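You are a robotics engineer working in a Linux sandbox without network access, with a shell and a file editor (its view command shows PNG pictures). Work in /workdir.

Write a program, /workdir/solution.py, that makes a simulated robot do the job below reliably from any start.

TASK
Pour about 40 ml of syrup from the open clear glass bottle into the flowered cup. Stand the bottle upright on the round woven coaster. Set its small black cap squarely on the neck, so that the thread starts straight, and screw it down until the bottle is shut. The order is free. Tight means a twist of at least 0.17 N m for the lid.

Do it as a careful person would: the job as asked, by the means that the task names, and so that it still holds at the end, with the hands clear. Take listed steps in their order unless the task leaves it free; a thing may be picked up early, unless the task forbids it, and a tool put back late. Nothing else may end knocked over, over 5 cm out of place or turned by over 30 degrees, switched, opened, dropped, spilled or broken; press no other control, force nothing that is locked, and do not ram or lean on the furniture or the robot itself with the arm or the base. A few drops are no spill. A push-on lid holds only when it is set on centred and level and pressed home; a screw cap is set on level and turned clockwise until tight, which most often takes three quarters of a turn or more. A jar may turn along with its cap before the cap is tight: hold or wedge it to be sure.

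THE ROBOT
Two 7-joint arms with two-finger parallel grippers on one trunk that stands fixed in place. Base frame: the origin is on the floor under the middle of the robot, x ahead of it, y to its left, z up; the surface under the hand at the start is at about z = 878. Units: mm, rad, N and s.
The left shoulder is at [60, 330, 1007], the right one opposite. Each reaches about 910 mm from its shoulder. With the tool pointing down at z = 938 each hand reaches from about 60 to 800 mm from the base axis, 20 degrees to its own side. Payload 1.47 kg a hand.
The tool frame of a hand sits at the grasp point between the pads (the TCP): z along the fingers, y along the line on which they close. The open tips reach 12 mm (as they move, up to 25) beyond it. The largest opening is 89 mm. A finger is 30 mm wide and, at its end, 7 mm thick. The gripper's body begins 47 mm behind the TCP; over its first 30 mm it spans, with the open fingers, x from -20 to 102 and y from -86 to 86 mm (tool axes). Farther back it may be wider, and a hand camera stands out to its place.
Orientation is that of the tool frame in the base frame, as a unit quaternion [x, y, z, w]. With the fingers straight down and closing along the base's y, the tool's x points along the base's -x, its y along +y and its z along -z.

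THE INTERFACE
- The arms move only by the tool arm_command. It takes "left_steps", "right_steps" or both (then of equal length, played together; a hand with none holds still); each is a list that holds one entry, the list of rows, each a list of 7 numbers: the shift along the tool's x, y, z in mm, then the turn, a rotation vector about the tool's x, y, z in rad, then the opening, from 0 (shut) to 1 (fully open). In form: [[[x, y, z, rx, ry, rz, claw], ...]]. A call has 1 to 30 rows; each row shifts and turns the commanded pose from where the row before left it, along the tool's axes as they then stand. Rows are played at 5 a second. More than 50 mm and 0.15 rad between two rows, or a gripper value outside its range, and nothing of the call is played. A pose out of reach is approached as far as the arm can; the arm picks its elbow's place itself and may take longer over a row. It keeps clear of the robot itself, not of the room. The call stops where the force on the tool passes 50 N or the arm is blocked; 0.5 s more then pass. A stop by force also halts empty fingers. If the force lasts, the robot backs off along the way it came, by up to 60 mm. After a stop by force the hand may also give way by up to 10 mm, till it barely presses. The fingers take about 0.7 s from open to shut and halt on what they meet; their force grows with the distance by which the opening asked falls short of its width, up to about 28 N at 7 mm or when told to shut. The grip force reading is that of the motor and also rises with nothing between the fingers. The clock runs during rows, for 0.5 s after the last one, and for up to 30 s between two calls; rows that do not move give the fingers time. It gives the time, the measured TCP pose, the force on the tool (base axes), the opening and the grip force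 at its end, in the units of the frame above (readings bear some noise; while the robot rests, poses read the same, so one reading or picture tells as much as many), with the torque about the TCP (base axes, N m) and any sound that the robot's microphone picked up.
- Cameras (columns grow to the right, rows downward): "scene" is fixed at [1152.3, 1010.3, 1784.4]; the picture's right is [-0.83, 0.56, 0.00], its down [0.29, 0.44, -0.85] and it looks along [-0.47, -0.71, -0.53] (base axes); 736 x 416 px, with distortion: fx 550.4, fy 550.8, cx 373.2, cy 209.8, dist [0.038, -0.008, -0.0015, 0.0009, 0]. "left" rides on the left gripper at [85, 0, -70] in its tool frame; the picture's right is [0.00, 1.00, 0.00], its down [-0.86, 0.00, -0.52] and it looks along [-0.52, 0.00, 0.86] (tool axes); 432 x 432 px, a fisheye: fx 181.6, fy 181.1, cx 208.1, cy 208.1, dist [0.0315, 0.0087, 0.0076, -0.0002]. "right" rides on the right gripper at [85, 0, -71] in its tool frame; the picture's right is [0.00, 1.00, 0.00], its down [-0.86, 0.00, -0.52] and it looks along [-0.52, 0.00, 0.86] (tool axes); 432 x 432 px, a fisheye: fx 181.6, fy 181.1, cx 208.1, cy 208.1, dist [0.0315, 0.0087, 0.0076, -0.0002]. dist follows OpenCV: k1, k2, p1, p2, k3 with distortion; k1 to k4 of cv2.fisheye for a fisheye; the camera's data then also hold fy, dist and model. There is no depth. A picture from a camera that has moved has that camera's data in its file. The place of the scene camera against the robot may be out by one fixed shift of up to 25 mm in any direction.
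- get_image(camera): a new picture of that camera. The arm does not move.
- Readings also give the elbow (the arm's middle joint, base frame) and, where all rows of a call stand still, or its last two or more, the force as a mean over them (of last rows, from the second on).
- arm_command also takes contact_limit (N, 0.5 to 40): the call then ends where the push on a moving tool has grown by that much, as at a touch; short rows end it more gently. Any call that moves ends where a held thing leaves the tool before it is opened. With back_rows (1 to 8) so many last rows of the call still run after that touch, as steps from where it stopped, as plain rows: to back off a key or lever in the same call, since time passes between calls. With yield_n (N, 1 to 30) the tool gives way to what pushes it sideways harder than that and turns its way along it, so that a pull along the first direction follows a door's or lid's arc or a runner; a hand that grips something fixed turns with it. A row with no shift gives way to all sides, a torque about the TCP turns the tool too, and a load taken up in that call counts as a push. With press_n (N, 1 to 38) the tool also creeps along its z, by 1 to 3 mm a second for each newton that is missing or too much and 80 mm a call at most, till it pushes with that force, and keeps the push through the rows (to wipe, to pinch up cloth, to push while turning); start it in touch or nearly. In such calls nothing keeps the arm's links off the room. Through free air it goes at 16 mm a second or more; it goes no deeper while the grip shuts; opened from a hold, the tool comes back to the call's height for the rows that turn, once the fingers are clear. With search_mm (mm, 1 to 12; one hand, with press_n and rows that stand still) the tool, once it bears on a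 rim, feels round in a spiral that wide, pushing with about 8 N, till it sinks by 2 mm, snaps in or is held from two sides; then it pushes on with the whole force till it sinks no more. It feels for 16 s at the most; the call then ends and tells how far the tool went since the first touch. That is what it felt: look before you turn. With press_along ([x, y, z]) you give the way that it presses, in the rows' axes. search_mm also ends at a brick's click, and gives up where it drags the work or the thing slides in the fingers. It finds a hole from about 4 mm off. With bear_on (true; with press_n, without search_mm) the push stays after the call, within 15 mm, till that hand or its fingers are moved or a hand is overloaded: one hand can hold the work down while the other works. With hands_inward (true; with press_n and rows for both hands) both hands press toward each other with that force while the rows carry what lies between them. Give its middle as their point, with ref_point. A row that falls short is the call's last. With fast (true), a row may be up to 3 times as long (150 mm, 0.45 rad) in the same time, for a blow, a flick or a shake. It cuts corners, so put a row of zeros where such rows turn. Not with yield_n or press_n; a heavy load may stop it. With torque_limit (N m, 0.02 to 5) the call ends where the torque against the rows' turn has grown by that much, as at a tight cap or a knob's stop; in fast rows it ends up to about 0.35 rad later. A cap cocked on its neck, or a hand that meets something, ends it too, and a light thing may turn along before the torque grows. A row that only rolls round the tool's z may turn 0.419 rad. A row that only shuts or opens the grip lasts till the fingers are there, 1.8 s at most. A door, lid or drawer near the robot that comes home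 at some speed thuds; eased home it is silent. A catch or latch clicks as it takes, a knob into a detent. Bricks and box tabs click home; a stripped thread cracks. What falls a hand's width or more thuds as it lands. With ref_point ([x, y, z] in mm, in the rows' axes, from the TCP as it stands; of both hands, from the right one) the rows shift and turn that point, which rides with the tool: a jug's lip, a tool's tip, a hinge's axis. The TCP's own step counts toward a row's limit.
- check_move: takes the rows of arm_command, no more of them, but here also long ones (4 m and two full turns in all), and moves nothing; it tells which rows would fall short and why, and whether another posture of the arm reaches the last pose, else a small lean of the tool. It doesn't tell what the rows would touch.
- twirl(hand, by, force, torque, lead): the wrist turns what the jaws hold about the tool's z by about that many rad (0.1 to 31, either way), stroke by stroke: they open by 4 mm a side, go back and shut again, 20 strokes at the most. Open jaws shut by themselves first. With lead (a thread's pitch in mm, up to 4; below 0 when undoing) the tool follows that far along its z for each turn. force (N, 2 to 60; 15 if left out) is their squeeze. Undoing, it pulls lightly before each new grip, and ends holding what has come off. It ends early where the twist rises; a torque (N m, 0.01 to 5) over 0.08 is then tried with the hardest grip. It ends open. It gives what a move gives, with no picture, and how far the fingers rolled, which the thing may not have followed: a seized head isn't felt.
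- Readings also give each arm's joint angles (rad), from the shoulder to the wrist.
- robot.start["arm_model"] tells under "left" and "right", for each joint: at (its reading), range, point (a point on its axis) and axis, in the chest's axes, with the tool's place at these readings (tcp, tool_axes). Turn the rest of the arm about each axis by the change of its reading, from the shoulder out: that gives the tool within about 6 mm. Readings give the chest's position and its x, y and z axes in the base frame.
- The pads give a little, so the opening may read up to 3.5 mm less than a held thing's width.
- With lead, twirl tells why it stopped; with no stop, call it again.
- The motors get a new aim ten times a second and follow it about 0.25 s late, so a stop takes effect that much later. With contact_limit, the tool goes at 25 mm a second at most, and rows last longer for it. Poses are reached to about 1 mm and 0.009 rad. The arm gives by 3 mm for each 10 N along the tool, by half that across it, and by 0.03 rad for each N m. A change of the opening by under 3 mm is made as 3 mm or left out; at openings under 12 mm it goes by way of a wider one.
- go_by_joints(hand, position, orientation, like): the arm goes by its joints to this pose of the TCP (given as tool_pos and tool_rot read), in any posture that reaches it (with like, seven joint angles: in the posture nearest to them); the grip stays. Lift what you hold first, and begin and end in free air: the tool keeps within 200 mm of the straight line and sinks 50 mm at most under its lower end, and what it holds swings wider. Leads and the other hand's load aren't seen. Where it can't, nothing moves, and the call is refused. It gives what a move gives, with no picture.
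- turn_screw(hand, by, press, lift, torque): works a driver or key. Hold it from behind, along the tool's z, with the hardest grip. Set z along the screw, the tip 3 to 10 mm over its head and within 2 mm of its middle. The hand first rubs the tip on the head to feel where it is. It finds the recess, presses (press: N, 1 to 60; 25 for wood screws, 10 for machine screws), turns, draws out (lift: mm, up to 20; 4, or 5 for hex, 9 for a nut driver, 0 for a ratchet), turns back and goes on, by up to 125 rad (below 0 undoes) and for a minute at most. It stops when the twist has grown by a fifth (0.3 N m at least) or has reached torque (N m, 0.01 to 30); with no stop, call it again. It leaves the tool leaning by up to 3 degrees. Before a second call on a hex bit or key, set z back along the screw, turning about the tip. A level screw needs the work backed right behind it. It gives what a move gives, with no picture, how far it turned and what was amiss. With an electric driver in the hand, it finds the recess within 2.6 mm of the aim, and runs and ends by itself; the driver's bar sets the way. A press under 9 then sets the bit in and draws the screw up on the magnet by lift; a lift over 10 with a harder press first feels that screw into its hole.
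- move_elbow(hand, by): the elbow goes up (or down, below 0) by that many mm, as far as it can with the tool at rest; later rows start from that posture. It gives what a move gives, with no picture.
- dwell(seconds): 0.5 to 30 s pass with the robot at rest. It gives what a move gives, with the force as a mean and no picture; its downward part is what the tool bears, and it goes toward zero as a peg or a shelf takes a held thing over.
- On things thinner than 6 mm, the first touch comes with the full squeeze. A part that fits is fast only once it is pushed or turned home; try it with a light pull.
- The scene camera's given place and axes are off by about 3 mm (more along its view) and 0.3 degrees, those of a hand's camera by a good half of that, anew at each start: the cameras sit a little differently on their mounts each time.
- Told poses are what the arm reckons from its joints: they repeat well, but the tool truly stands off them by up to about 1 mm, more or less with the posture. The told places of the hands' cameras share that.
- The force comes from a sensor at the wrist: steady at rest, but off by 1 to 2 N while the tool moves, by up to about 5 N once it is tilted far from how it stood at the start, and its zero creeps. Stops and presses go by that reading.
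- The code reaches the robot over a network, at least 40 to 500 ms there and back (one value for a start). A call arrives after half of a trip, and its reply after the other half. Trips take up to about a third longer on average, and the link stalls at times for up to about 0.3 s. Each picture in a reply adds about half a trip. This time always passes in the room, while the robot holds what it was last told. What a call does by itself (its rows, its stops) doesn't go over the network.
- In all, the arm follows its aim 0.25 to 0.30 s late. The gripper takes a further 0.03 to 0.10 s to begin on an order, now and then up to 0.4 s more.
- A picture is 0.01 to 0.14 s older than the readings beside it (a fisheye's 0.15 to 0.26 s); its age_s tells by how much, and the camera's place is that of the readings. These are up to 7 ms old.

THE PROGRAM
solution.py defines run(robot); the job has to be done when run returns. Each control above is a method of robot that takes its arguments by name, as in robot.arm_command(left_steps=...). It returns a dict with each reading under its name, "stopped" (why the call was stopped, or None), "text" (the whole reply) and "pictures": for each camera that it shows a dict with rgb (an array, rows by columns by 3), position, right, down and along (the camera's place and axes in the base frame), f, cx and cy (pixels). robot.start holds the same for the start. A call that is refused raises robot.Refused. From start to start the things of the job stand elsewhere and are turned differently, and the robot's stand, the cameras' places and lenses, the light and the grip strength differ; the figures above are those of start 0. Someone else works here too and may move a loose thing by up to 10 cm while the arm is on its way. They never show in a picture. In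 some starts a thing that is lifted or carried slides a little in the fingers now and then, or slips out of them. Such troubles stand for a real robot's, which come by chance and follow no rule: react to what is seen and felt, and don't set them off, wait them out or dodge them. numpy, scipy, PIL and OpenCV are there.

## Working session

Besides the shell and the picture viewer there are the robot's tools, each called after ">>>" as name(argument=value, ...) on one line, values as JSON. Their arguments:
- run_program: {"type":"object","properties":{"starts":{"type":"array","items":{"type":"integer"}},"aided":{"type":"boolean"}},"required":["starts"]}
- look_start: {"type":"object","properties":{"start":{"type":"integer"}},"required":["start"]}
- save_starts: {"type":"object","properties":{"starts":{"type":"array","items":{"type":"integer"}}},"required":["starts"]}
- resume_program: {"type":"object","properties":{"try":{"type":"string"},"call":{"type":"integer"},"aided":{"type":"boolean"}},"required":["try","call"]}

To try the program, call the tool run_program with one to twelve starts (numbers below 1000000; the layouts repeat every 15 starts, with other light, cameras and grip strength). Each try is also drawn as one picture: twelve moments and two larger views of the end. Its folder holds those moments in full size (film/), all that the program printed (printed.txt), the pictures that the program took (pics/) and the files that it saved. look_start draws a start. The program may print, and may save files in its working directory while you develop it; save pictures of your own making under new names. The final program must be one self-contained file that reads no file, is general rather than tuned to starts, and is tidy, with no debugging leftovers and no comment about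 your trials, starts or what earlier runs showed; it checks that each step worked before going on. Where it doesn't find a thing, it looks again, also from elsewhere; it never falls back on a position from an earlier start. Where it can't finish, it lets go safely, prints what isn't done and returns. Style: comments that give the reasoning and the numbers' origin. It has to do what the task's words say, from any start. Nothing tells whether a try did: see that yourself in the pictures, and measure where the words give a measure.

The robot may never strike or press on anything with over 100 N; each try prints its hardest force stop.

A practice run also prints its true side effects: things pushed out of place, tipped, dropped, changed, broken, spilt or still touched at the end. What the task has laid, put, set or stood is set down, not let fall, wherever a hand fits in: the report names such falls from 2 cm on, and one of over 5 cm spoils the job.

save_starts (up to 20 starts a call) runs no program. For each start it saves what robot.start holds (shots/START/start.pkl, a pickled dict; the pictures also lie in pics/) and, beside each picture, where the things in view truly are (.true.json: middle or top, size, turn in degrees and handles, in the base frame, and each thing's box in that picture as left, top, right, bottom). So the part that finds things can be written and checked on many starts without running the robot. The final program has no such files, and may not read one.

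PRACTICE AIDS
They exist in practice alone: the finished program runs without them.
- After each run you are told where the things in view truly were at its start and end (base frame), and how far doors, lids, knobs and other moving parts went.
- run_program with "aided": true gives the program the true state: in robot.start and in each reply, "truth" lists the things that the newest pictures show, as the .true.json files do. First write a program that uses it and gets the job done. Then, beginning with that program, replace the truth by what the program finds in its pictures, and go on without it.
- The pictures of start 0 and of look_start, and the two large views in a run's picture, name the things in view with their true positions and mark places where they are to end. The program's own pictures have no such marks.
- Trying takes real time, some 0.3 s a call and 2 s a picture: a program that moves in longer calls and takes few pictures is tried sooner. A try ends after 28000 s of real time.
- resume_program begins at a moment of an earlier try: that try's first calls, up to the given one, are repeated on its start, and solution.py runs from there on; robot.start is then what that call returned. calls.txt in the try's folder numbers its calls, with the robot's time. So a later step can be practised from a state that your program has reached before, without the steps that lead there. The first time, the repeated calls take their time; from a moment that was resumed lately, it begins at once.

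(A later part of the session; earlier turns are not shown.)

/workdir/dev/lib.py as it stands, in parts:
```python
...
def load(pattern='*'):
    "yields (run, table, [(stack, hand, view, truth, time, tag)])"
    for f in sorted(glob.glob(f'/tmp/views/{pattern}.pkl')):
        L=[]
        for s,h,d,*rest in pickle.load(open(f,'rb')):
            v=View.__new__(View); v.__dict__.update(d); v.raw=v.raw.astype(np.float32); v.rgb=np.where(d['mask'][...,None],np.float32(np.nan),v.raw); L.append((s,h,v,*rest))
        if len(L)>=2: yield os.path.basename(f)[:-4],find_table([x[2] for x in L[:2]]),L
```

>>> resume_program(try="040_start267354", call=47, aided=true)

```text
start 267354: the program ran to its end; ended at 111 s after 15 calls; force stops 0; side effects: syrup bottle is still touched; picture: runs/042_start267354/film.png
truly, at the start (base frame, mm): syrup bottle middle [885.0, -90.0, 971.0], turned -99.0 degrees; floral cup middle [697.0, 297.0, 914.0], turned 70.0 degrees; woven coaster middle [417.0, -32.0, 883.0], turned 139.0 degrees
truly, at the end (base frame, mm): syrup bottle middle [838.0, -93.0, 972.0], turned -66.0 degrees; floral cup middle [697.0, 297.0, 914.0], turned 70.0 degrees; woven coaster middle [417.0, -32.0, 883.0], turned 139.0 degrees; salt mill middle [1020.0, 22.0, 976.0], turned -90.0 degrees; egg topper middle [1053.0, -77.0, 1043.0], turned -90.0 degrees; salt mill top middle [1020.0, 22.0, 1078.0], turned to 0.0 degrees (shut 0.0, open 360.0); cinnamon shaker middle [1038.0, 81.0, 952.0], turned -90.0 degrees; lid middle [530.0, -100.0, 891.0], turned -90.0 degrees; turntable middle [1125.0, 38.0, 899.0], turned to 0.0 degrees (shut 0.0, open 360.0); barley coffee jar middle [1085.0, 138.0, 985.0], turned -55.0 degrees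; lid middle [1085.0, 138.0, 1053.0], turned -55.0 degrees
truly, parts that move: salt mill top turns from 0 (shut) to 360 (open) degrees: 0 at the start, 0 to 0 on the way, 0 at the end; turntable turns from 0 (shut) to 360 (open) degrees: 0 at the start, 0 to 0 on the way, 0 at the end
[0.1, 0.2, -2.6]
stopped in row 10 (right hand): the force on the tool changed by as much as was asked; the commanded pose now lies on the row's line, as far along as the tool got 99.9 [847.1, -92.5, 981.1] [0.1, 0.6, 0.3] [-0.1, 0.55, 1.47] 71.7 sag 20.0 [([856.0, -92.0, 971.0], 0)]
stopped in row 4 (right hand): the force on the tool changed by as much as was asked; the commanded pose now lies on the row's line, as far along as the tool got 102.5 [838.9, -91.8, 981.5] [0.5, 1.3, 3.3] [0.93, 1.5, 3.32] 71.1 sag 17.4 [([849.0, -91.0, 972.0], 3)]
stopped in row 3 (right hand): the force on the tool changed by as much as was asked; the commanded pose now lies on the row's line, as far along as the tool got 104.9 [835.1, -93.0, 982.0] [0.2, 0.1, 2.1] [0.12, 0.1, 1.48] 70.7 sag 16.5 [([846.0, -92.0, 973.0], 5)]
stopped in row 2 (right hand): the force on the tool changed by as much as was asked; the commanded pose now lies on the row's line, as far along as the tool got 107.2 [834.3, -93.1, 981.5] [1.1, 0.7, 0.4] [0.7, 0.79, 0.18] 70.7 sag 18.2 [([844.0, -91.0, 972.0], 3)]
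stopped in row 4 (right hand): the force on the tool changed by as much as was asked; the commanded pose now lies on the row's line, as far along as the tool got 109.6 [828.4, -94.4, 981.3] [0.4, 0.4, -0.4] [0.2, 0.03, -0.6] 70.4 sag 20.1 [([838.0, -93.0, 972.0], 1)]
```

```bash
cd /workdir; cat > dev/g17.py <<'EOF'
"durations of the calls after each picture at the dry tilt, in runs with slides"
import glob,json,sys,os
for run in sorted(sum((glob.glob(p) for p in sys.argv[1:]),[])):
    txt=open(run+'/printed.txt').read()
    C=[l.split() for l in open(run+'/calls.txt') if l[0].isdigit()]; T=[float(c[1]) for c in C]; N=[c[3] for c in C]
    P=[json.load(open(f))|{'h':f.split('_')[-1][0]} for f in sorted(glob.glob(run+'/pics/*.json')) if not os.path.basename(f).startswith('000')]
    I=[i for i,n in enumerate(N) if n=='get_image']; out=[]
    if len(I)!=len(P): continue
    for k,i in enumerate(I[:-1]):
        if P[k]['h']=='r' and P[k+1]['h']=='l' and set(N[i+1:I[k+1]-1])=={'arm_command'} and I[k+1]-i>=7 and any(p['h']=='l' and p['position'][2]<950 for p in P[k-2:k]):
            out.append(' '.join('%.1f'%(T[j]-T[j-1]) for j in range(i+1,I[k+1]-4)))
    if 'slid' in txt or '-a' in sys.argv: print(run[5:],txt.count('slid'),out)
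EOF
python3 dev/g17.py 'runs/031*' 'runs/03[5-9]*' 'runs/040*'
```

```text
031_start1009 2 ['6.3 5.4 3.6', '5.2 5.4 3.4']
035_start2007 3 ['6.3 5.2 2.1 1.4', '4.8 5.3 3.1']
036_start2027 2 ['5.9 5.6 3.0', '4.7 5.2 2.8']
037_start3011 1 ['6.1 5.4 3.4', '4.9 5.3 2.7']
038_start129853 1 ['6.1 5.2 2.7', '4.9 5.3 3.3']
038_start74968 2 ['5.6 5.2 3.1', '4.0 5.1 3.0']
038_start96122 2 ['5.9 5.2 3.2', '4.7 5.0 3.1']
039_start151007 5 ['6.0 5.2 3.1', '4.6 5.2 3.2']
039_start193315 2 ['6.0 5.3 3.4', '4.4 5.7 3.3', '4.5 5.1 3.9']
039_start203892 1 ['6.1 5.5 2.6', '4.8 5.1 3.4']
039_start214469 3 ['5.5 5.2 3.2']
039_start96122 1 ['5.8 5.0 3.2', '4.6 5.0 2.8']
040_start277931 3 ['5.8 5.5 3.3', '4.4 5.5 3.2']
040_start320239 6 ['6.3 5.4 3.5', '5.1 5.3 2.7', '5.0 5.3 3.5']
040_start341393 1 ['6.0 5.5 2.8', '4.8 5.5 3.4']
```

```bash
cd /workdir && wc -l src/*.py && cat src/60_job.py
```

```text
  161 src/00_head.py
  166 src/10_arm.py
  227 src/20_body.py
   95 src/30_view.py
   46 src/40_find.py
  215 src/42_looks.py
   37 src/45_level.py
  142 src/50_ways.py
  722 src/60_job.py
 1811 total


# ======================================================================= the job

class Job:
    """The steps of the job, and what is known of how far it has got."""

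    def __init__(self, robot):
        self.body = Body(robot)
        self.places = self.body.places
        self.table = None
        self.yaw = 0.0  # of the standing bottle's long axis
        self.view = None  # the latest picture
        self.holder = None  # the hand that is shut on the bottle
        self.full = None  # ml in the bottle at first
        self.cap_in_hand = None  # the middle of its rim from the TCP, while the right hand has it
        self.opening = -UP  # where the open end of the cap on the table points
        self.mouth = None  # the middle of the bottle's mouth, once the cap is on it
        self.bottle_is_ready = False  # it stands in the left hand where it can be capped
        self.in_vain = {name: [] for name in LOOKS}  # where a thing seemed to be, but did not show from close by
        self.bad_spots = []  # where the bottle or the cap stood when the present step failed

    def park(self, *hands):
        """Put these hands out of the way, unless they hold the bottle."""
        for hand in hands:
            if hand != self.holder:
                self.body.park(hand)

    # ---- looking

    def survey(self, names):
        """Look over the whole table, from ever new places, until the named things are found.

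        The places are for the left hand, and mirrored for the right."""
        body, views, best = self.body, [], {}
        hands = [hand for hand in HANDS if hand != self.holder]
        for x, y, azimuth in ((520, 170, -40), (400, 200, 10), (640, 300, -90), (520, 60, -10)):
            for hand in hands:
                side = SIDE[hand]
                if y < 150 and OTHER[hand] in hands:
                    body.park(OTHER[hand])
                try:
                    body.go_to_one_of(hand, [(np.array([x, side * y, SAFE_Z + 30]),
                                              tool_axes(side * rad(azimuth + more), rad(pitch)), abs(more) / 20)
                                             for more in (0, -20, 20) for pitch in (80, 65)])
                except Setback:
                    continue
                views.append(body.picture(hand))
            self.table = self.table or find_table(views)
            if not (self.table and views):
                continue
            self.places["tray"] = self.table.tray
            for name in names:
                guess, surplus = search(views, self.table, name, self.places, in_vain=self.in_vain[name])
                if surplus > best.get(name, -TRUST):
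                    self.places[name], best[name] = guess[:3], surplus
            views = []
            if all(best.get(name, -1) > 0 for name in names):
                break
        if len(best) < len(names):  # a doubtful find will do, as each thing is looked at again
            raise Setback("cannot find the " + " and the ".join(name for name in names if name not in best))

    def observe(self, hand, name):
        """Take a picture, and note where `name` stands and what else has been moved. Tells whether it shows.

        In passing, a place is good to some 10 mm across the line of sight. Seen from under 17
        degrees, that is too much along the table to be worth having."""
        self.view, seen = self.body.picture(hand), False
        in_passing = [thing for thing, place in self.places.items() if thing != "bottle" and self.view.shows(place)
                      and apart(self.view.lens, place) < 400 and self.view.steepness(place) > np.sin(rad(17))]
        for thing in LOOKS:
            if thing == name or thing in in_passing:
                place = self.places[thing]
                ways = product((self.yaw, self.yaw + np.pi), (20, 35)) if thing == "bottle" else [(0, 0)]
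                expected = guesses_at(place, ways)
                guess, surplus = search([self.view], self.table, thing, self.places, expected)
                if surplus > 0 and thing == name:
                    self.places[name], seen = guess[:3], True
                    if name == "bottle":
                        self.yaw = guess[3]
                    elif name == "cap" and self.view.steepness(place) > STEEP:
                        self.opening = cap_opening(self.view, guess)
                elif surplus > 0 and apart(place, guess) > 12 / self.view.steepness(place):
                    print(f"The {thing} is {apart(place, guess):.0f} mm from where it was last seen.")
                    self.places[thing] = guess[:3]
        return seen

    def look(self, hand, name, aside=0.0):
        """See a thing from close by, where it is now: from several sides, and searching if need be."""
        for attempt, more in enumerate((0, 50, -50, 0, 50, -50)):
            if name not in self.places:
                self.survey([name])
            with suppress(Setback):
                if attempt == 3:
                    self.in_vain[name].append(self.places[name])
                    self.survey([name])
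                place = self.places[name]
                self.park(OTHER[hand])
                self.body.take_vantage(hand, name, aside + more)
                if self.observe(hand, name) and apart(place, self.places[name]) < 60:  # else it is far off centre
                    return self.view
        if self.holder:  # that arm may be hiding it
            self.put_aside()
        raise Setback(f"cannot get a good look at the {name}")

    def inspect_bottle(self):
        """Its place and the way its oval is turned, from two sides."""
        hand = "left" if self.places["bottle"][1] > 0 else "right"
        views = [self.look(hand, "bottle", 45)]
        first = self.places["bottle"]
        views.append(self.look(hand, "bottle", -15))
        guess = fit_bottle(views if apart(first, self.places["bottle"]) < 15 else views[1:], self.places["bottle"])
        self.places["bottle"], self.yaw = guess[:3], guess[3]

    def is_bare(self, spot, radius):
        """Whether there is nothing but table within `radius` of a spot."""
        sizes = {"cup": HANDLE_REACH, "cap": CAP_R, "coaster": COASTER_R}
        return self.table.margin(spot) > radius and all(
            apart(spot, self.places[name]) > radius + sizes[name] for name in sizes if name in self.places)

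    def free_spots(self, step):
        """Places on the table with room for the bottle, and 12 mm to spare for the cameras' error."""
        spots = grid((self.table.near + 52, 820), (self.table.right + 52, self.table.left), step, TABLE)
        return [spot for spot in spots.reshape(-1, 3) if self.is_bare(spot, BOTTLE_A + 12)]

    def misgiving(self, spot):
        """The cost of trying again where the present step has failed."""
        return 6 * sum(apart(spot, bad) < 45 for bad in self.bad_spots)

    # ---- taking, carrying and setting down the bottle

    def close_in(self, hand, azimuth, stage):
        """Go to a pose before the bottle and take its place afresh from there."""
        body, expected = self.body, self.places["bottle"]
        body.move(hand, [before(expected, azimuth, *stage)], 30.0)
        if not self.observe(hand, "bottle") or apart(expected, self.places["bottle"]) > 20:
            body.move(hand, [before(expected, azimuth, *FAR)], 30.0)
            raise Setback("the bottle is not where it was")

    def shut_on_bottle(self, hand, azimuth, widest):
        """Go round the bottle and grip it; the fingers' width tells whether that went well."""
        self.body.move(hand, [side_grip(self.places["bottle"], azimuth)], 20.0)
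        self.holder = hand
        if not NARROWEST < self.body.grip(hand, 0) < widest:
            self.release()
            raise Setback("the fingers did not shut well on the bottle")

    def grasp(self, hand, azimuth, widest):
        """Come down to the bottle, seeing every 70 mm that it still stands there, and grip it."""
        for stage in (FAR, MIDWAY, NEAR):
            self.close_in(hand, azimuth, stage)
        self.shut_on_bottle(hand, azimuth, widest)

    def regrip(self, stages=(NEAR,)):
        """Let the standing bottle settle and grip it anew, which undoes any sag in the fingers.

        Gives the level as read at each stage on the way."""
        body, hand, levels = self.body, self.holder, []
        azimuth, width = body.azimuth(hand), body.width(hand)
        self.holder, self.yaw = None, azimuth
        body.grip(hand, FULL_OPENING)
        body.move(hand, [before(self.places["bottle"], azimuth, *NEAR)], 30.0)
        for stage in stages:
            self.close_in(hand, azimuth, stage)
            levels.append(read_level(self.view, self.places["bottle"], self.yaw))
        self.shut_on_bottle(hand, azimuth, max(width + 8, BROADSIDE))
        return levels

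    def foot(self):
        """The place on the table under the upright bottle."""
        if not self.holder:
            return self.places["bottle"]
        p, R = self.body.pose(self.holder)
        return at(p + R @ HELD_FOOT, TABLE)

    def lift(self):
        """Raise the gripped bottle and see that it has come along; if it slid, grip it anew."""
        body, hand = self.body, self.holder
        for _ in range(10):
            body.carrier = hand
            del self.places["bottle"]
            body.move(hand, [held(self.foot(), body.azimuth(hand), CARRY_H)], *CARRY_PACE)
            sag = read_sag(body.picture(hand))
            if sag < MAX_SAG:
                return
            print(f"The bottle slid {sag:.0f} mm in the fingers.")
            self.set_down()
            self.regrip()
        raise Setback("the bottle keeps sliding")

    def carry(self, poses):
        """Take the bottle through the poses.

        It may have slid down to the table on the way, and would then sweep the coaster
        along. So from 30 mm before the coaster on it goes 15 mm higher."""
        body, hand = self.body, self.holder
        if not body.carrier:
            self.lift()
        way, lowest = [], TABLE
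        for p, R, _ in in_steps(body.pose(hand), poses, *CARRY_PACE):
            if apart(p, self.places["coaster"]) < COASTER_R + BOTTLE_A + 30:
                lowest = TABLE + GRIP_H + CARRY_H + 15
            way.append((at(p, max(p[2], lowest)), R))
        body.move(hand, way, *CARRY_PACE)

    def set_down(self):
        """Lower the bottle until what is under it takes the weight."""
        body, hand = self.body, self.holder
        if not body.lower(hand, body.pose(hand)[0][2] - GRIP_H - TABLE + 10, 4.0, 2.5):
            raise Setback("the bottle did not touch down")
        self.places["bottle"], body.carrier = self.foot(), None

    def release(self):
        """Open the hand and draw it back along the fingers."""
        body, hand = self.body, self.holder
        self.places.setdefault("bottle", self.foot())
        self.holder, body.carrier, self.bottle_is_ready = None, None, False
        body.grip(hand, FULL_OPENING)
        body.shift(hand, -BACK_OFF * body.pose(hand)[1][:, 2])

    def carries(self, hand, *ends):
        """The ways between two stands of the bottle, past the things as they are now."""
        return carries(self.body.arms[hand].shoulder, self.table, self.body.posts("cup", "cap", "tray"), *ends)

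    def put_aside(self):
        """Stand the bottle on the nearest free spot and let go of it."""
        body, hand = self.body, self.holder
        if body.carrier:
            foot, azimuth = self.foot(), body.azimuth(hand)
            routes = [Route(way + retreat(spot, azimuth), cost + apart(foot, spot) / 100, way)
                      for spot in sorted(self.free_spots(40), key=lambda spot: apart(foot, spot))[:20]
                      for way, cost in self.carries(hand, foot, azimuth, spot, azimuth)]
            with suppress(NoWay):  # then where it is
                self.carry(body.begin(body.plans(hand, routes, False)).about)
            self.set_down()
        self.release()

    def onward(self, foot, azimuth, goals):
        """The left hand's routes from a grip on the bottle to the goals and beyond."""
        return [Route(way + goal.then, cost + goal.cost, (way, goal)) for goal in goals
                for way, cost in self.carries("left", foot, azimuth, goal.foot, goal.azimuth)]

    def taking_routes(self, foot, azimuth, goals, cost, about):
        """The same, with the way down to that grip before them."""
        return [Route(approach(foot, azimuth) + route.poses, route.cost + cost, about)
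                for route in self.onward(foot, azimuth, goals)]

    def stages(self, goals):
        """The ranking of the spots and yaws from where the left hand could take the bottle to a goal."""
        shoulder, routes = self.body.arms["left"].shoulder, []
        for spot, slant in product(self.free_spots(55), rad((-20, 5, 30, 55))):
            stage = spot, azimuth_of(spot - shoulder) - slant
            if 420 < apart(spot, shoulder) < 820:
                nearest = sorted(goals, key=lambda goal: apart(goal.foot, spot) / 100 + goal.cost
                                 + abs(wrap(goal.azimuth - stage[1])))[:3]
                routes += self.taking_routes(*stage, nearest, apart(self.places["bottle"], spot) / 150, stage)
        return self.body.ranking("left", routes, ignore=["bottle"])

    def restage(self, goals):
        """Plans for either hand to stand the bottle, turned, where the left hand can take it well.

        For this short way the fingers may also shut askew on the oval."""
        body, foot, stages, plans = self.body, self.places["bottle"], self.stages(goals), []
        askew = {self.yaw + angle: 3 * abs(np.sin(angle)) for angle in rad(np.arange(0, 360, 15))}  # azimuth: cost
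        routes = [Route(approach(foot, azimuth) + [held(foot, azimuth, CARRY_H)], cost, azimuth)
                  for azimuth, cost in askew.items()]
        grips = {hand: body.ranking(hand, routes)[:4] for hand in HANDS}
        for first in range(0, len(stages), 20):
            for hand in HANDS:
                routes = [Route(approach(foot, azimuth) + way + retreat(spot, end),
                                cost + stage_cost + askew[azimuth], (hand, azimuth, spot, end))
                          for (azimuth, _), ((spot, yaw), stage_cost) in product(grips[hand], stages[first:first + 20])
                          for end in azimuth + yaw - self.yaw + np.array([0, np.pi])
                          for way, cost in self.carries(hand, foot, azimuth, spot, end)]
                plans += body.plans(hand, routes, True)
            if any(plan.cost < stages[first][1] + 6 for plan in plans):  # the rest can hardly do better
                break
        return plans
< truncated lines 290-437 >
...0 - clear, 0) / 25 + max(apart(spot, right) - 440, 0) / 30 + apart(spot, cap) / 400
                goals.append(Goal(spot, azimuth, [held(spot, azimuth, 0)] + approach(spot, azimuth)[2:], cost))
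        return self.best_goals(goals)

    def shut_on_cap(self, hand, R, rim):
        """From high above: look once more, go down round the cap and grip it."""
        body, expected, stood = self.body, self.places["cap"], self.cap_is_ready
        width = CAP_H if abs(self.opening @ R[:, 1]) > 0.7 else 2 * CAP_R
        body.grip(hand, CAP_OPENING)
        body.move(hand, [(expected - rim + CAP_HOVER * UP, R)])
        if not self.observe(hand, "cap") or apart(expected, self.places["cap"]) > 15 or stood > self.cap_is_ready:
            raise Setback("the cap is not as it was")
        p = self.places["cap"] - rim
        body.move(hand, [(p + 40 * UP, R)], 20.0)
        # The tips feel for the table; a touch much sooner is on the cap itself.
        if body.lower(hand, 52, 3.0, 3.0) and body.pose(hand)[0][2] < p[2] + 5:
            body.move(hand, [(at(p, body.pose(hand)[0][2] + TIP_GAP), R)])
            if abs(body.grip(hand, 0) - width) < 4:
                del self.places["cap"]
                return
        body.grip(hand, CAP_OPENING)
        body.shift(hand, CAP_HOVER * UP)
        raise Setback("the fingers did not shut well on the cap")

    def let_go_of_cap(self, hand, way, spot):
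        """Follow the way to just over the spot, and put the cap down there."""
        body, self.places["cap"] = self.body, spot
        body.move(hand, way, 15.0, 0.1)
        body.lower(hand, CAP_CARRY_H + 15, 3.0, 3.0)
        body.shift(hand, 1.5 * UP)
        body.grip(hand, CAP_OPENING)
        self.cap_in_hand = None
        body.shift(hand, CAP_HOVER * UP)
        body.grip(hand, FULL_OPENING)

    def cap_spot_cost(self, spot):
        return apart(spot, CAP_SPOT) / 100 + self.misgiving(spot)

    def cap_spots(self):
        """The best places to put the cap down, with room for the hand beside the bottle."""
        return sorted((spot for spot in self.free_spots(45) if apart(spot, self.foot()) > 130),
                      key=self.cap_spot_cost)[:12]

    def put_cap_down(self):
        """Take the cap in the right hand back to the table."""
        body, routes = self.body, []
        p, R = body.pose("right")
        for spot, swivel in product(self.cap_spots(), rad((0, 45, -45))):
            down = down_with_cap(spot, body.azimuth("right") + swivel, np.arccos(-R[2, 0]))
            way = [(p + 20 * UP, R, CLOSE), (at(down[0][0], p[2] + 20), down[0][1], CLOSE), down[0]]
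            routes.append(Route(way + down[1:], abs(swivel) + self.cap_spot_cost(spot), (way, spot)))
        self.let_go_of_cap("right", *body.begin(body.plans("right", routes, False)).about)

    def inspect_cap(self):
        """Look at the cap steeply, and from a side where one of its ends shows."""
        hand = "left" if self.places["cap"][1] > 100 and not self.holder else "right"
        for aside in (0, 60, -60, 110):
            sight = self.look(hand, "cap", aside).lens - self.places["cap"]
            sight /= np.linalg.norm(sight)
            if sight[2] > STEEP and abs(self.opening @ sight) > 0.28:
                return

    def cap_move_plans(self):
        """Plans for the free hands to take the cap to a spot and azimuth where a quarter turn is in reach."""
        body, cap, plans = self.body, self.places.pop("cap"), []
        routes = [Route(down_to_cap(body.arms["right"].shoulder, spot, azimuth + flip, pick)
                        + down_with_cap(spot, azimuth + flip, put), self.cap_spot_cost(spot), (spot, azimuth))
                  for spot, azimuth in product(self.cap_spots(), rad(np.arange(0, 360, 45)))
                  for flip, pick, put in (rad((0, 60, 150)), rad((180, 150, 60)))]
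        stages, self.places["cap"] = body.ranking("right", routes)[:20], cap
        for hand in set(HANDS) - {self.holder}:
            routes = []
            for (azimuth, pitch, put, flip, cost), ((spot, end), _) in product(cap_moves(self.opening), stages):
                there = down_to_cap(body.arms[hand].shoulder, cap, azimuth, pitch)
                onward = down_with_cap(cap, azimuth, pitch)[:1] + down_with_cap(spot, end + flip, put)
                cost += self.cap_spot_cost(spot) + abs(wrap(end + flip - azimuth))
                routes.append(Route(there + onward, cost, (hand, cap_grip(azimuth, pitch), onward[:2], spot)))
            plans += body.plans(hand, routes, True, ignore=["cap"])
        return plans

    def goals_off_cap(self):
        """Spots where the bottle leaves a hand's length free round the cap and round where it is to go."""
        shoulder, cap = self.body.arms["left"].shoulder, self.places["cap"]
        return self.best_goals([Goal(spot, azimuth, retreat(spot, azimuth), apart(spot, self.foot()) / 200)
                                for spot in self.free_spots(50) if min(apart(spot, cap), apart(spot, CAP_SPOT)) > 200
                                for azimuth in azimuth_of(spot - shoulder) + rad((10, -20, -50))])

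    def stand_cap_ready(self):
        """Move by move, stand a fallen or awkwardly placed cap upright where the right hand works well."""
        for _ in range(8):
            self.park(*HANDS)
            plans = self.cap_move_plans()
            if not plans and (self.holder or apart(self.foot(), self.places["cap"]) < 200):
                # Make room: first take the left hand away, then the bottle.
                if not self.holder:
                    self.bring_bottle(self.goals_off_cap)
                    self.set_down()
                self.put_aside()
                continue
            hand, grip, way, spot = self.body.begin(plans).about
            self.shut_on_cap(hand, *grip)
            self.let_go_of_cap(hand, way, spot)
            self.inspect_cap()
            if self.cap_is_ready:
                return
        raise Setback("the cap will not stand")

    def cap_routes(self):
        """From over the cap down to it, and with it onto the neck; pitched where it lies too far out."""
        cap, mouth = self.places["cap"], self.places["bottle"] + BOTTLE_H * UP
        routes = []
        for pitch, azimuth, swivel in product(rad((90, 75, 60)), rad(np.arange(0, 360, 30)), rad((0, 45, -45))):
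            there = (high, R, _), _, (p, _, _) = down_to_cap(self.body.arms["right"].shoulder, cap, azimuth, pitch)
            R_over, rim_over = cap_grip(azimuth + swivel, pitch)
            over = mouth - rim_over + NECK_HOVER * UP
            onward = [(p + 60 * UP, R, FREE), (at((p + 2 * high) / 3, over[2]), R, FREE), (over, R_over, CLOSE)]
            routes.append(Route(there + onward + [(over - (NECK_HOVER + OVERLAP) * UP, R_over, CLOSE)],
                                6 * (np.pi / 2 - pitch) + abs(swivel), (*cap_grip(azimuth, pitch), onward)))
        return routes

    def pick_cap(self):
        """Take the cap from above and bring it over the neck."""
        body = self.body
        R, rim, onward = body.begin(body.plans("right", self.cap_routes(), True, ignore=["cap"])).about
        self.shut_on_cap("right", R, rim)
        self.cap_in_hand = R.T @ rim
        body.move("right", onward[:1], 20.0)
        # The fingers have centred the cap, so where it now shows sideways is the camera's error.
        view = body.picture("right", whole=True)
        p, R = view.tool_pose
        self.check_cap_held()
        self.cap_in_hand[1] = np.clip((locate_held_cap(view, p + R @ self.cap_in_hand) - p) @ R[:, 1], -5, 5)
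        body.move("right", onward[1:], 25.0, 0.1)

    @property
    def cap_is_held(self):
        return abs(self.body.width("right") - 2 * CAP_R) < 6

    def check_cap_held(self):
        if not self.cap_is_held:
            raise Setback("the cap has slipped out")

    def seat_cap(self):
        """Set the cap over the neck and let go. Tells whether it went on.

        The camera sees the collar where it saw the cap, so its own error cancels. The
        cap may have slid in the fingers, so its height is felt: first off centre, where
        it must meet the lip."""
        body = self.body
        mouth = locate_neck(body.picture("right", whole=True), self.places["bottle"]) + BOTTLE_H * UP
        self.check_cap_held()
        R = body.pose("right")[1]
        over = mouth - R @ self.cap_in_hand
        body.move("right", [(over + 20 * UP + 9 * R[:, 1], R)], 10.0)
        touched = body.lower("right", 32, 3.0)
        lip = body.pose("right")[0][2]

        def sunk():
            self.check_cap_held()
            return lip - body.pose("right")[0][2] > OVERLAP / 2

        if touched:
            body.move("right", [(at(over + 9 * R[:, 1], lip + 5), R), (at(over, lip + 5), R)], 4.0, within=1.0)
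            body.lower("right", OVERLAP + 13, 7.0)
            if not sunk():  # there is hardly more than 1 mm of play: feel for the way in
                body.play("right", body.still("right", 8), press_n=7, search_mm=5, press_along=(R.T @ -UP).tolist())
        if not sunk():
            body.move("right", [(at(body.pose("right")[0], max(lip, over[2]) + NECK_HOVER), R)], 10.0)
            return False
        self.mouth = at(body.pose("right")[0] + R @ self.cap_in_hand, mouth[2])
        self.cap_in_hand = None
        body.grip("right", 56)
        return True

    def screw_cap(self):
        """Turn the cap tight, while the left hand keeps the bottle from turning along."""
        body = self.body
        R = tool_axes(body.azimuth("right"), np.pi / 2)
        body.move("right", [(self.mouth + 8 * UP, R)], 10.0, within=1.2)  # the pads cover the cap but not the collar
        rolled, tight = 0.0, False
        while rolled < 15 and not tight:  # three times what it takes
            reply = body.call("twirl", hand="right", by=6.0, force=15, torque=TIGHT, lead=PITCH)
            rolled, tight = rolled + max(reply["fingers rolled"], 0.5), "torque" in (reply["stopped"] or "")
        if tight and rolled < 2.5:  # well short of the three quarters of a turn that a straight thread takes
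            body.call("twirl", hand="right", by=-rolled - 1, force=30, lead=-PITCH)
            body.lower("right", 15, 3.0)
            body.grip("right", 56)
            raise Setback("the cap was cocked")
        body.grip("right", 70)
        body.shift("right", 50 * UP)
        body.grip("right", FULL_OPENING)
        if not tight:
            raise Setback("the cap does not get tight")
        print(f"The cap is tight after {np.degrees(rolled):.0f} degrees.")

    def fetch_cap(self):
        """Make cap and bottle ready, and bring the one over the other."""
        self.inspect_cap()
        if not self.cap_is_ready:
            print("The cap has fallen over.")
            self.stand_cap_ready()
        try:
            if not self.bottle_is_ready:
                self.bring_bottle(self.capping_goals)
                self.set_down()
                self.regrip()
                self.bottle_is_ready = True
                self.look("right", "cap")
            self.pick_cap()
        except NoWay:  # then try with both elsewhere
            self.bad_spots += [self.foot(), self.places["cap"]]
            self.bottle_is_ready = False
            self.stand_cap_ready()
            raise

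    def cap(self):
        """Shut the bottle, going on from wherever the cap is now."""
        if self.mouth is None and self.cap_in_hand is None:
            self.fetch_cap()
        if self.mouth is None and not (self.seat_cap() or self.seat_cap()):
            self.put_cap_down()
            raise Setback("the cap did not go over the neck")
        self.screw_cap()

    # ---- the coaster

    def coaster_goals(self):
        """The coaster, from any side."""
        coaster = self.places["coaster"]
        return self.best_goals([Goal(coaster, azimuth, retreat(coaster + COASTER_H * UP, azimuth), 0.0)
                                for azimuth in rad(np.arange(-180, 180, 15))])

    def stand_on_coaster(self):
        """See the coaster under the bottle, set it down, and see it standing there.

        The two cameras may disagree by 10 mm; from 20 mm on the bottle would overhang much."""
        self.look("right", "coaster")
        goal = self.bring_bottle(self.coaster_goals)
        if not self.observe("left", "coaster") or apart(goal.foot, self.places["coaster"]) > 16:
            self.put_aside()
            raise Setback("the coaster is not under the bottle")
        self.set_down()
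        self.places["bottle"] = self.places["bottle"] + COASTER_H * UP
        self.yaw = self.body.azimuth("left")
        self.release()
        if not self.observe("left", "bottle"):
            self.look("left", "bottle")
        if apart(self.places["bottle"], self.places["coaster"]) > 18:
            raise Setback("the bottle is not on the coaster")

    # ---- when something goes wrong

    def recover(self):
        """Bring what is known in line with what the hands really hold."""
        body = self.body
        if self.holder and body.width(self.holder) < NARROWEST:  # it has slid to its shoulder, or out
            if body.carrier and body.width(self.holder) > NECK_R:
                self.set_down()
            self.release()
        if self.holder == "right":
            self.put_aside()
        if self.cap_in_hand is not None and not self.cap_is_held:
            self.places["cap"], self.cap_in_hand = at(body.pose("right")[0], TABLE), None
        for hand in HANDS:
            if body.claw[hand] < 1 and hand != self.holder and (hand == "left" or self.cap_in_hand is None):
                body.grip(hand, FULL_OPENING)

    def attempt(self, step):
        """Do a step, anew after each setback. Tells whether it got done."""
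        self.bad_spots = []
        for _ in range(8):
            try:
                self.recover()
                step()
                return True
            except Exception as trouble:  # a refused call or the unforeseen too: nothing may be left in mid-air
                print(f"{type(trouble).__name__}: {trouble}.")
        return False

    def clear_hands(self):
        """Put down whatever is still held, and take the hands away."""
        if self.cap_in_hand is not None:
            self.put_cap_down()
        if self.holder:
            self.put_aside()
        self.park(*HANDS)


def run(robot):
    """Do the steps in turn, stop at one that cannot be done, and leave the hands clear either way."""
    job = Job(robot)
    steps = [("find the things", lambda: job.survey(list(LOOKS))), ("pour the syrup", job.pour),
             ("screw the cap on", job.cap), ("stand the bottle on the coaster", job.stand_on_coaster)]
    while steps and job.attempt(steps[0][1]):
        del steps[0]
    left = [name for name, _ in steps] + ([] if job.attempt(job.clear_hands) else ["clear the hands"])
    print("Not done: " + ", ".join(left) + "." if left else "Done.")
```

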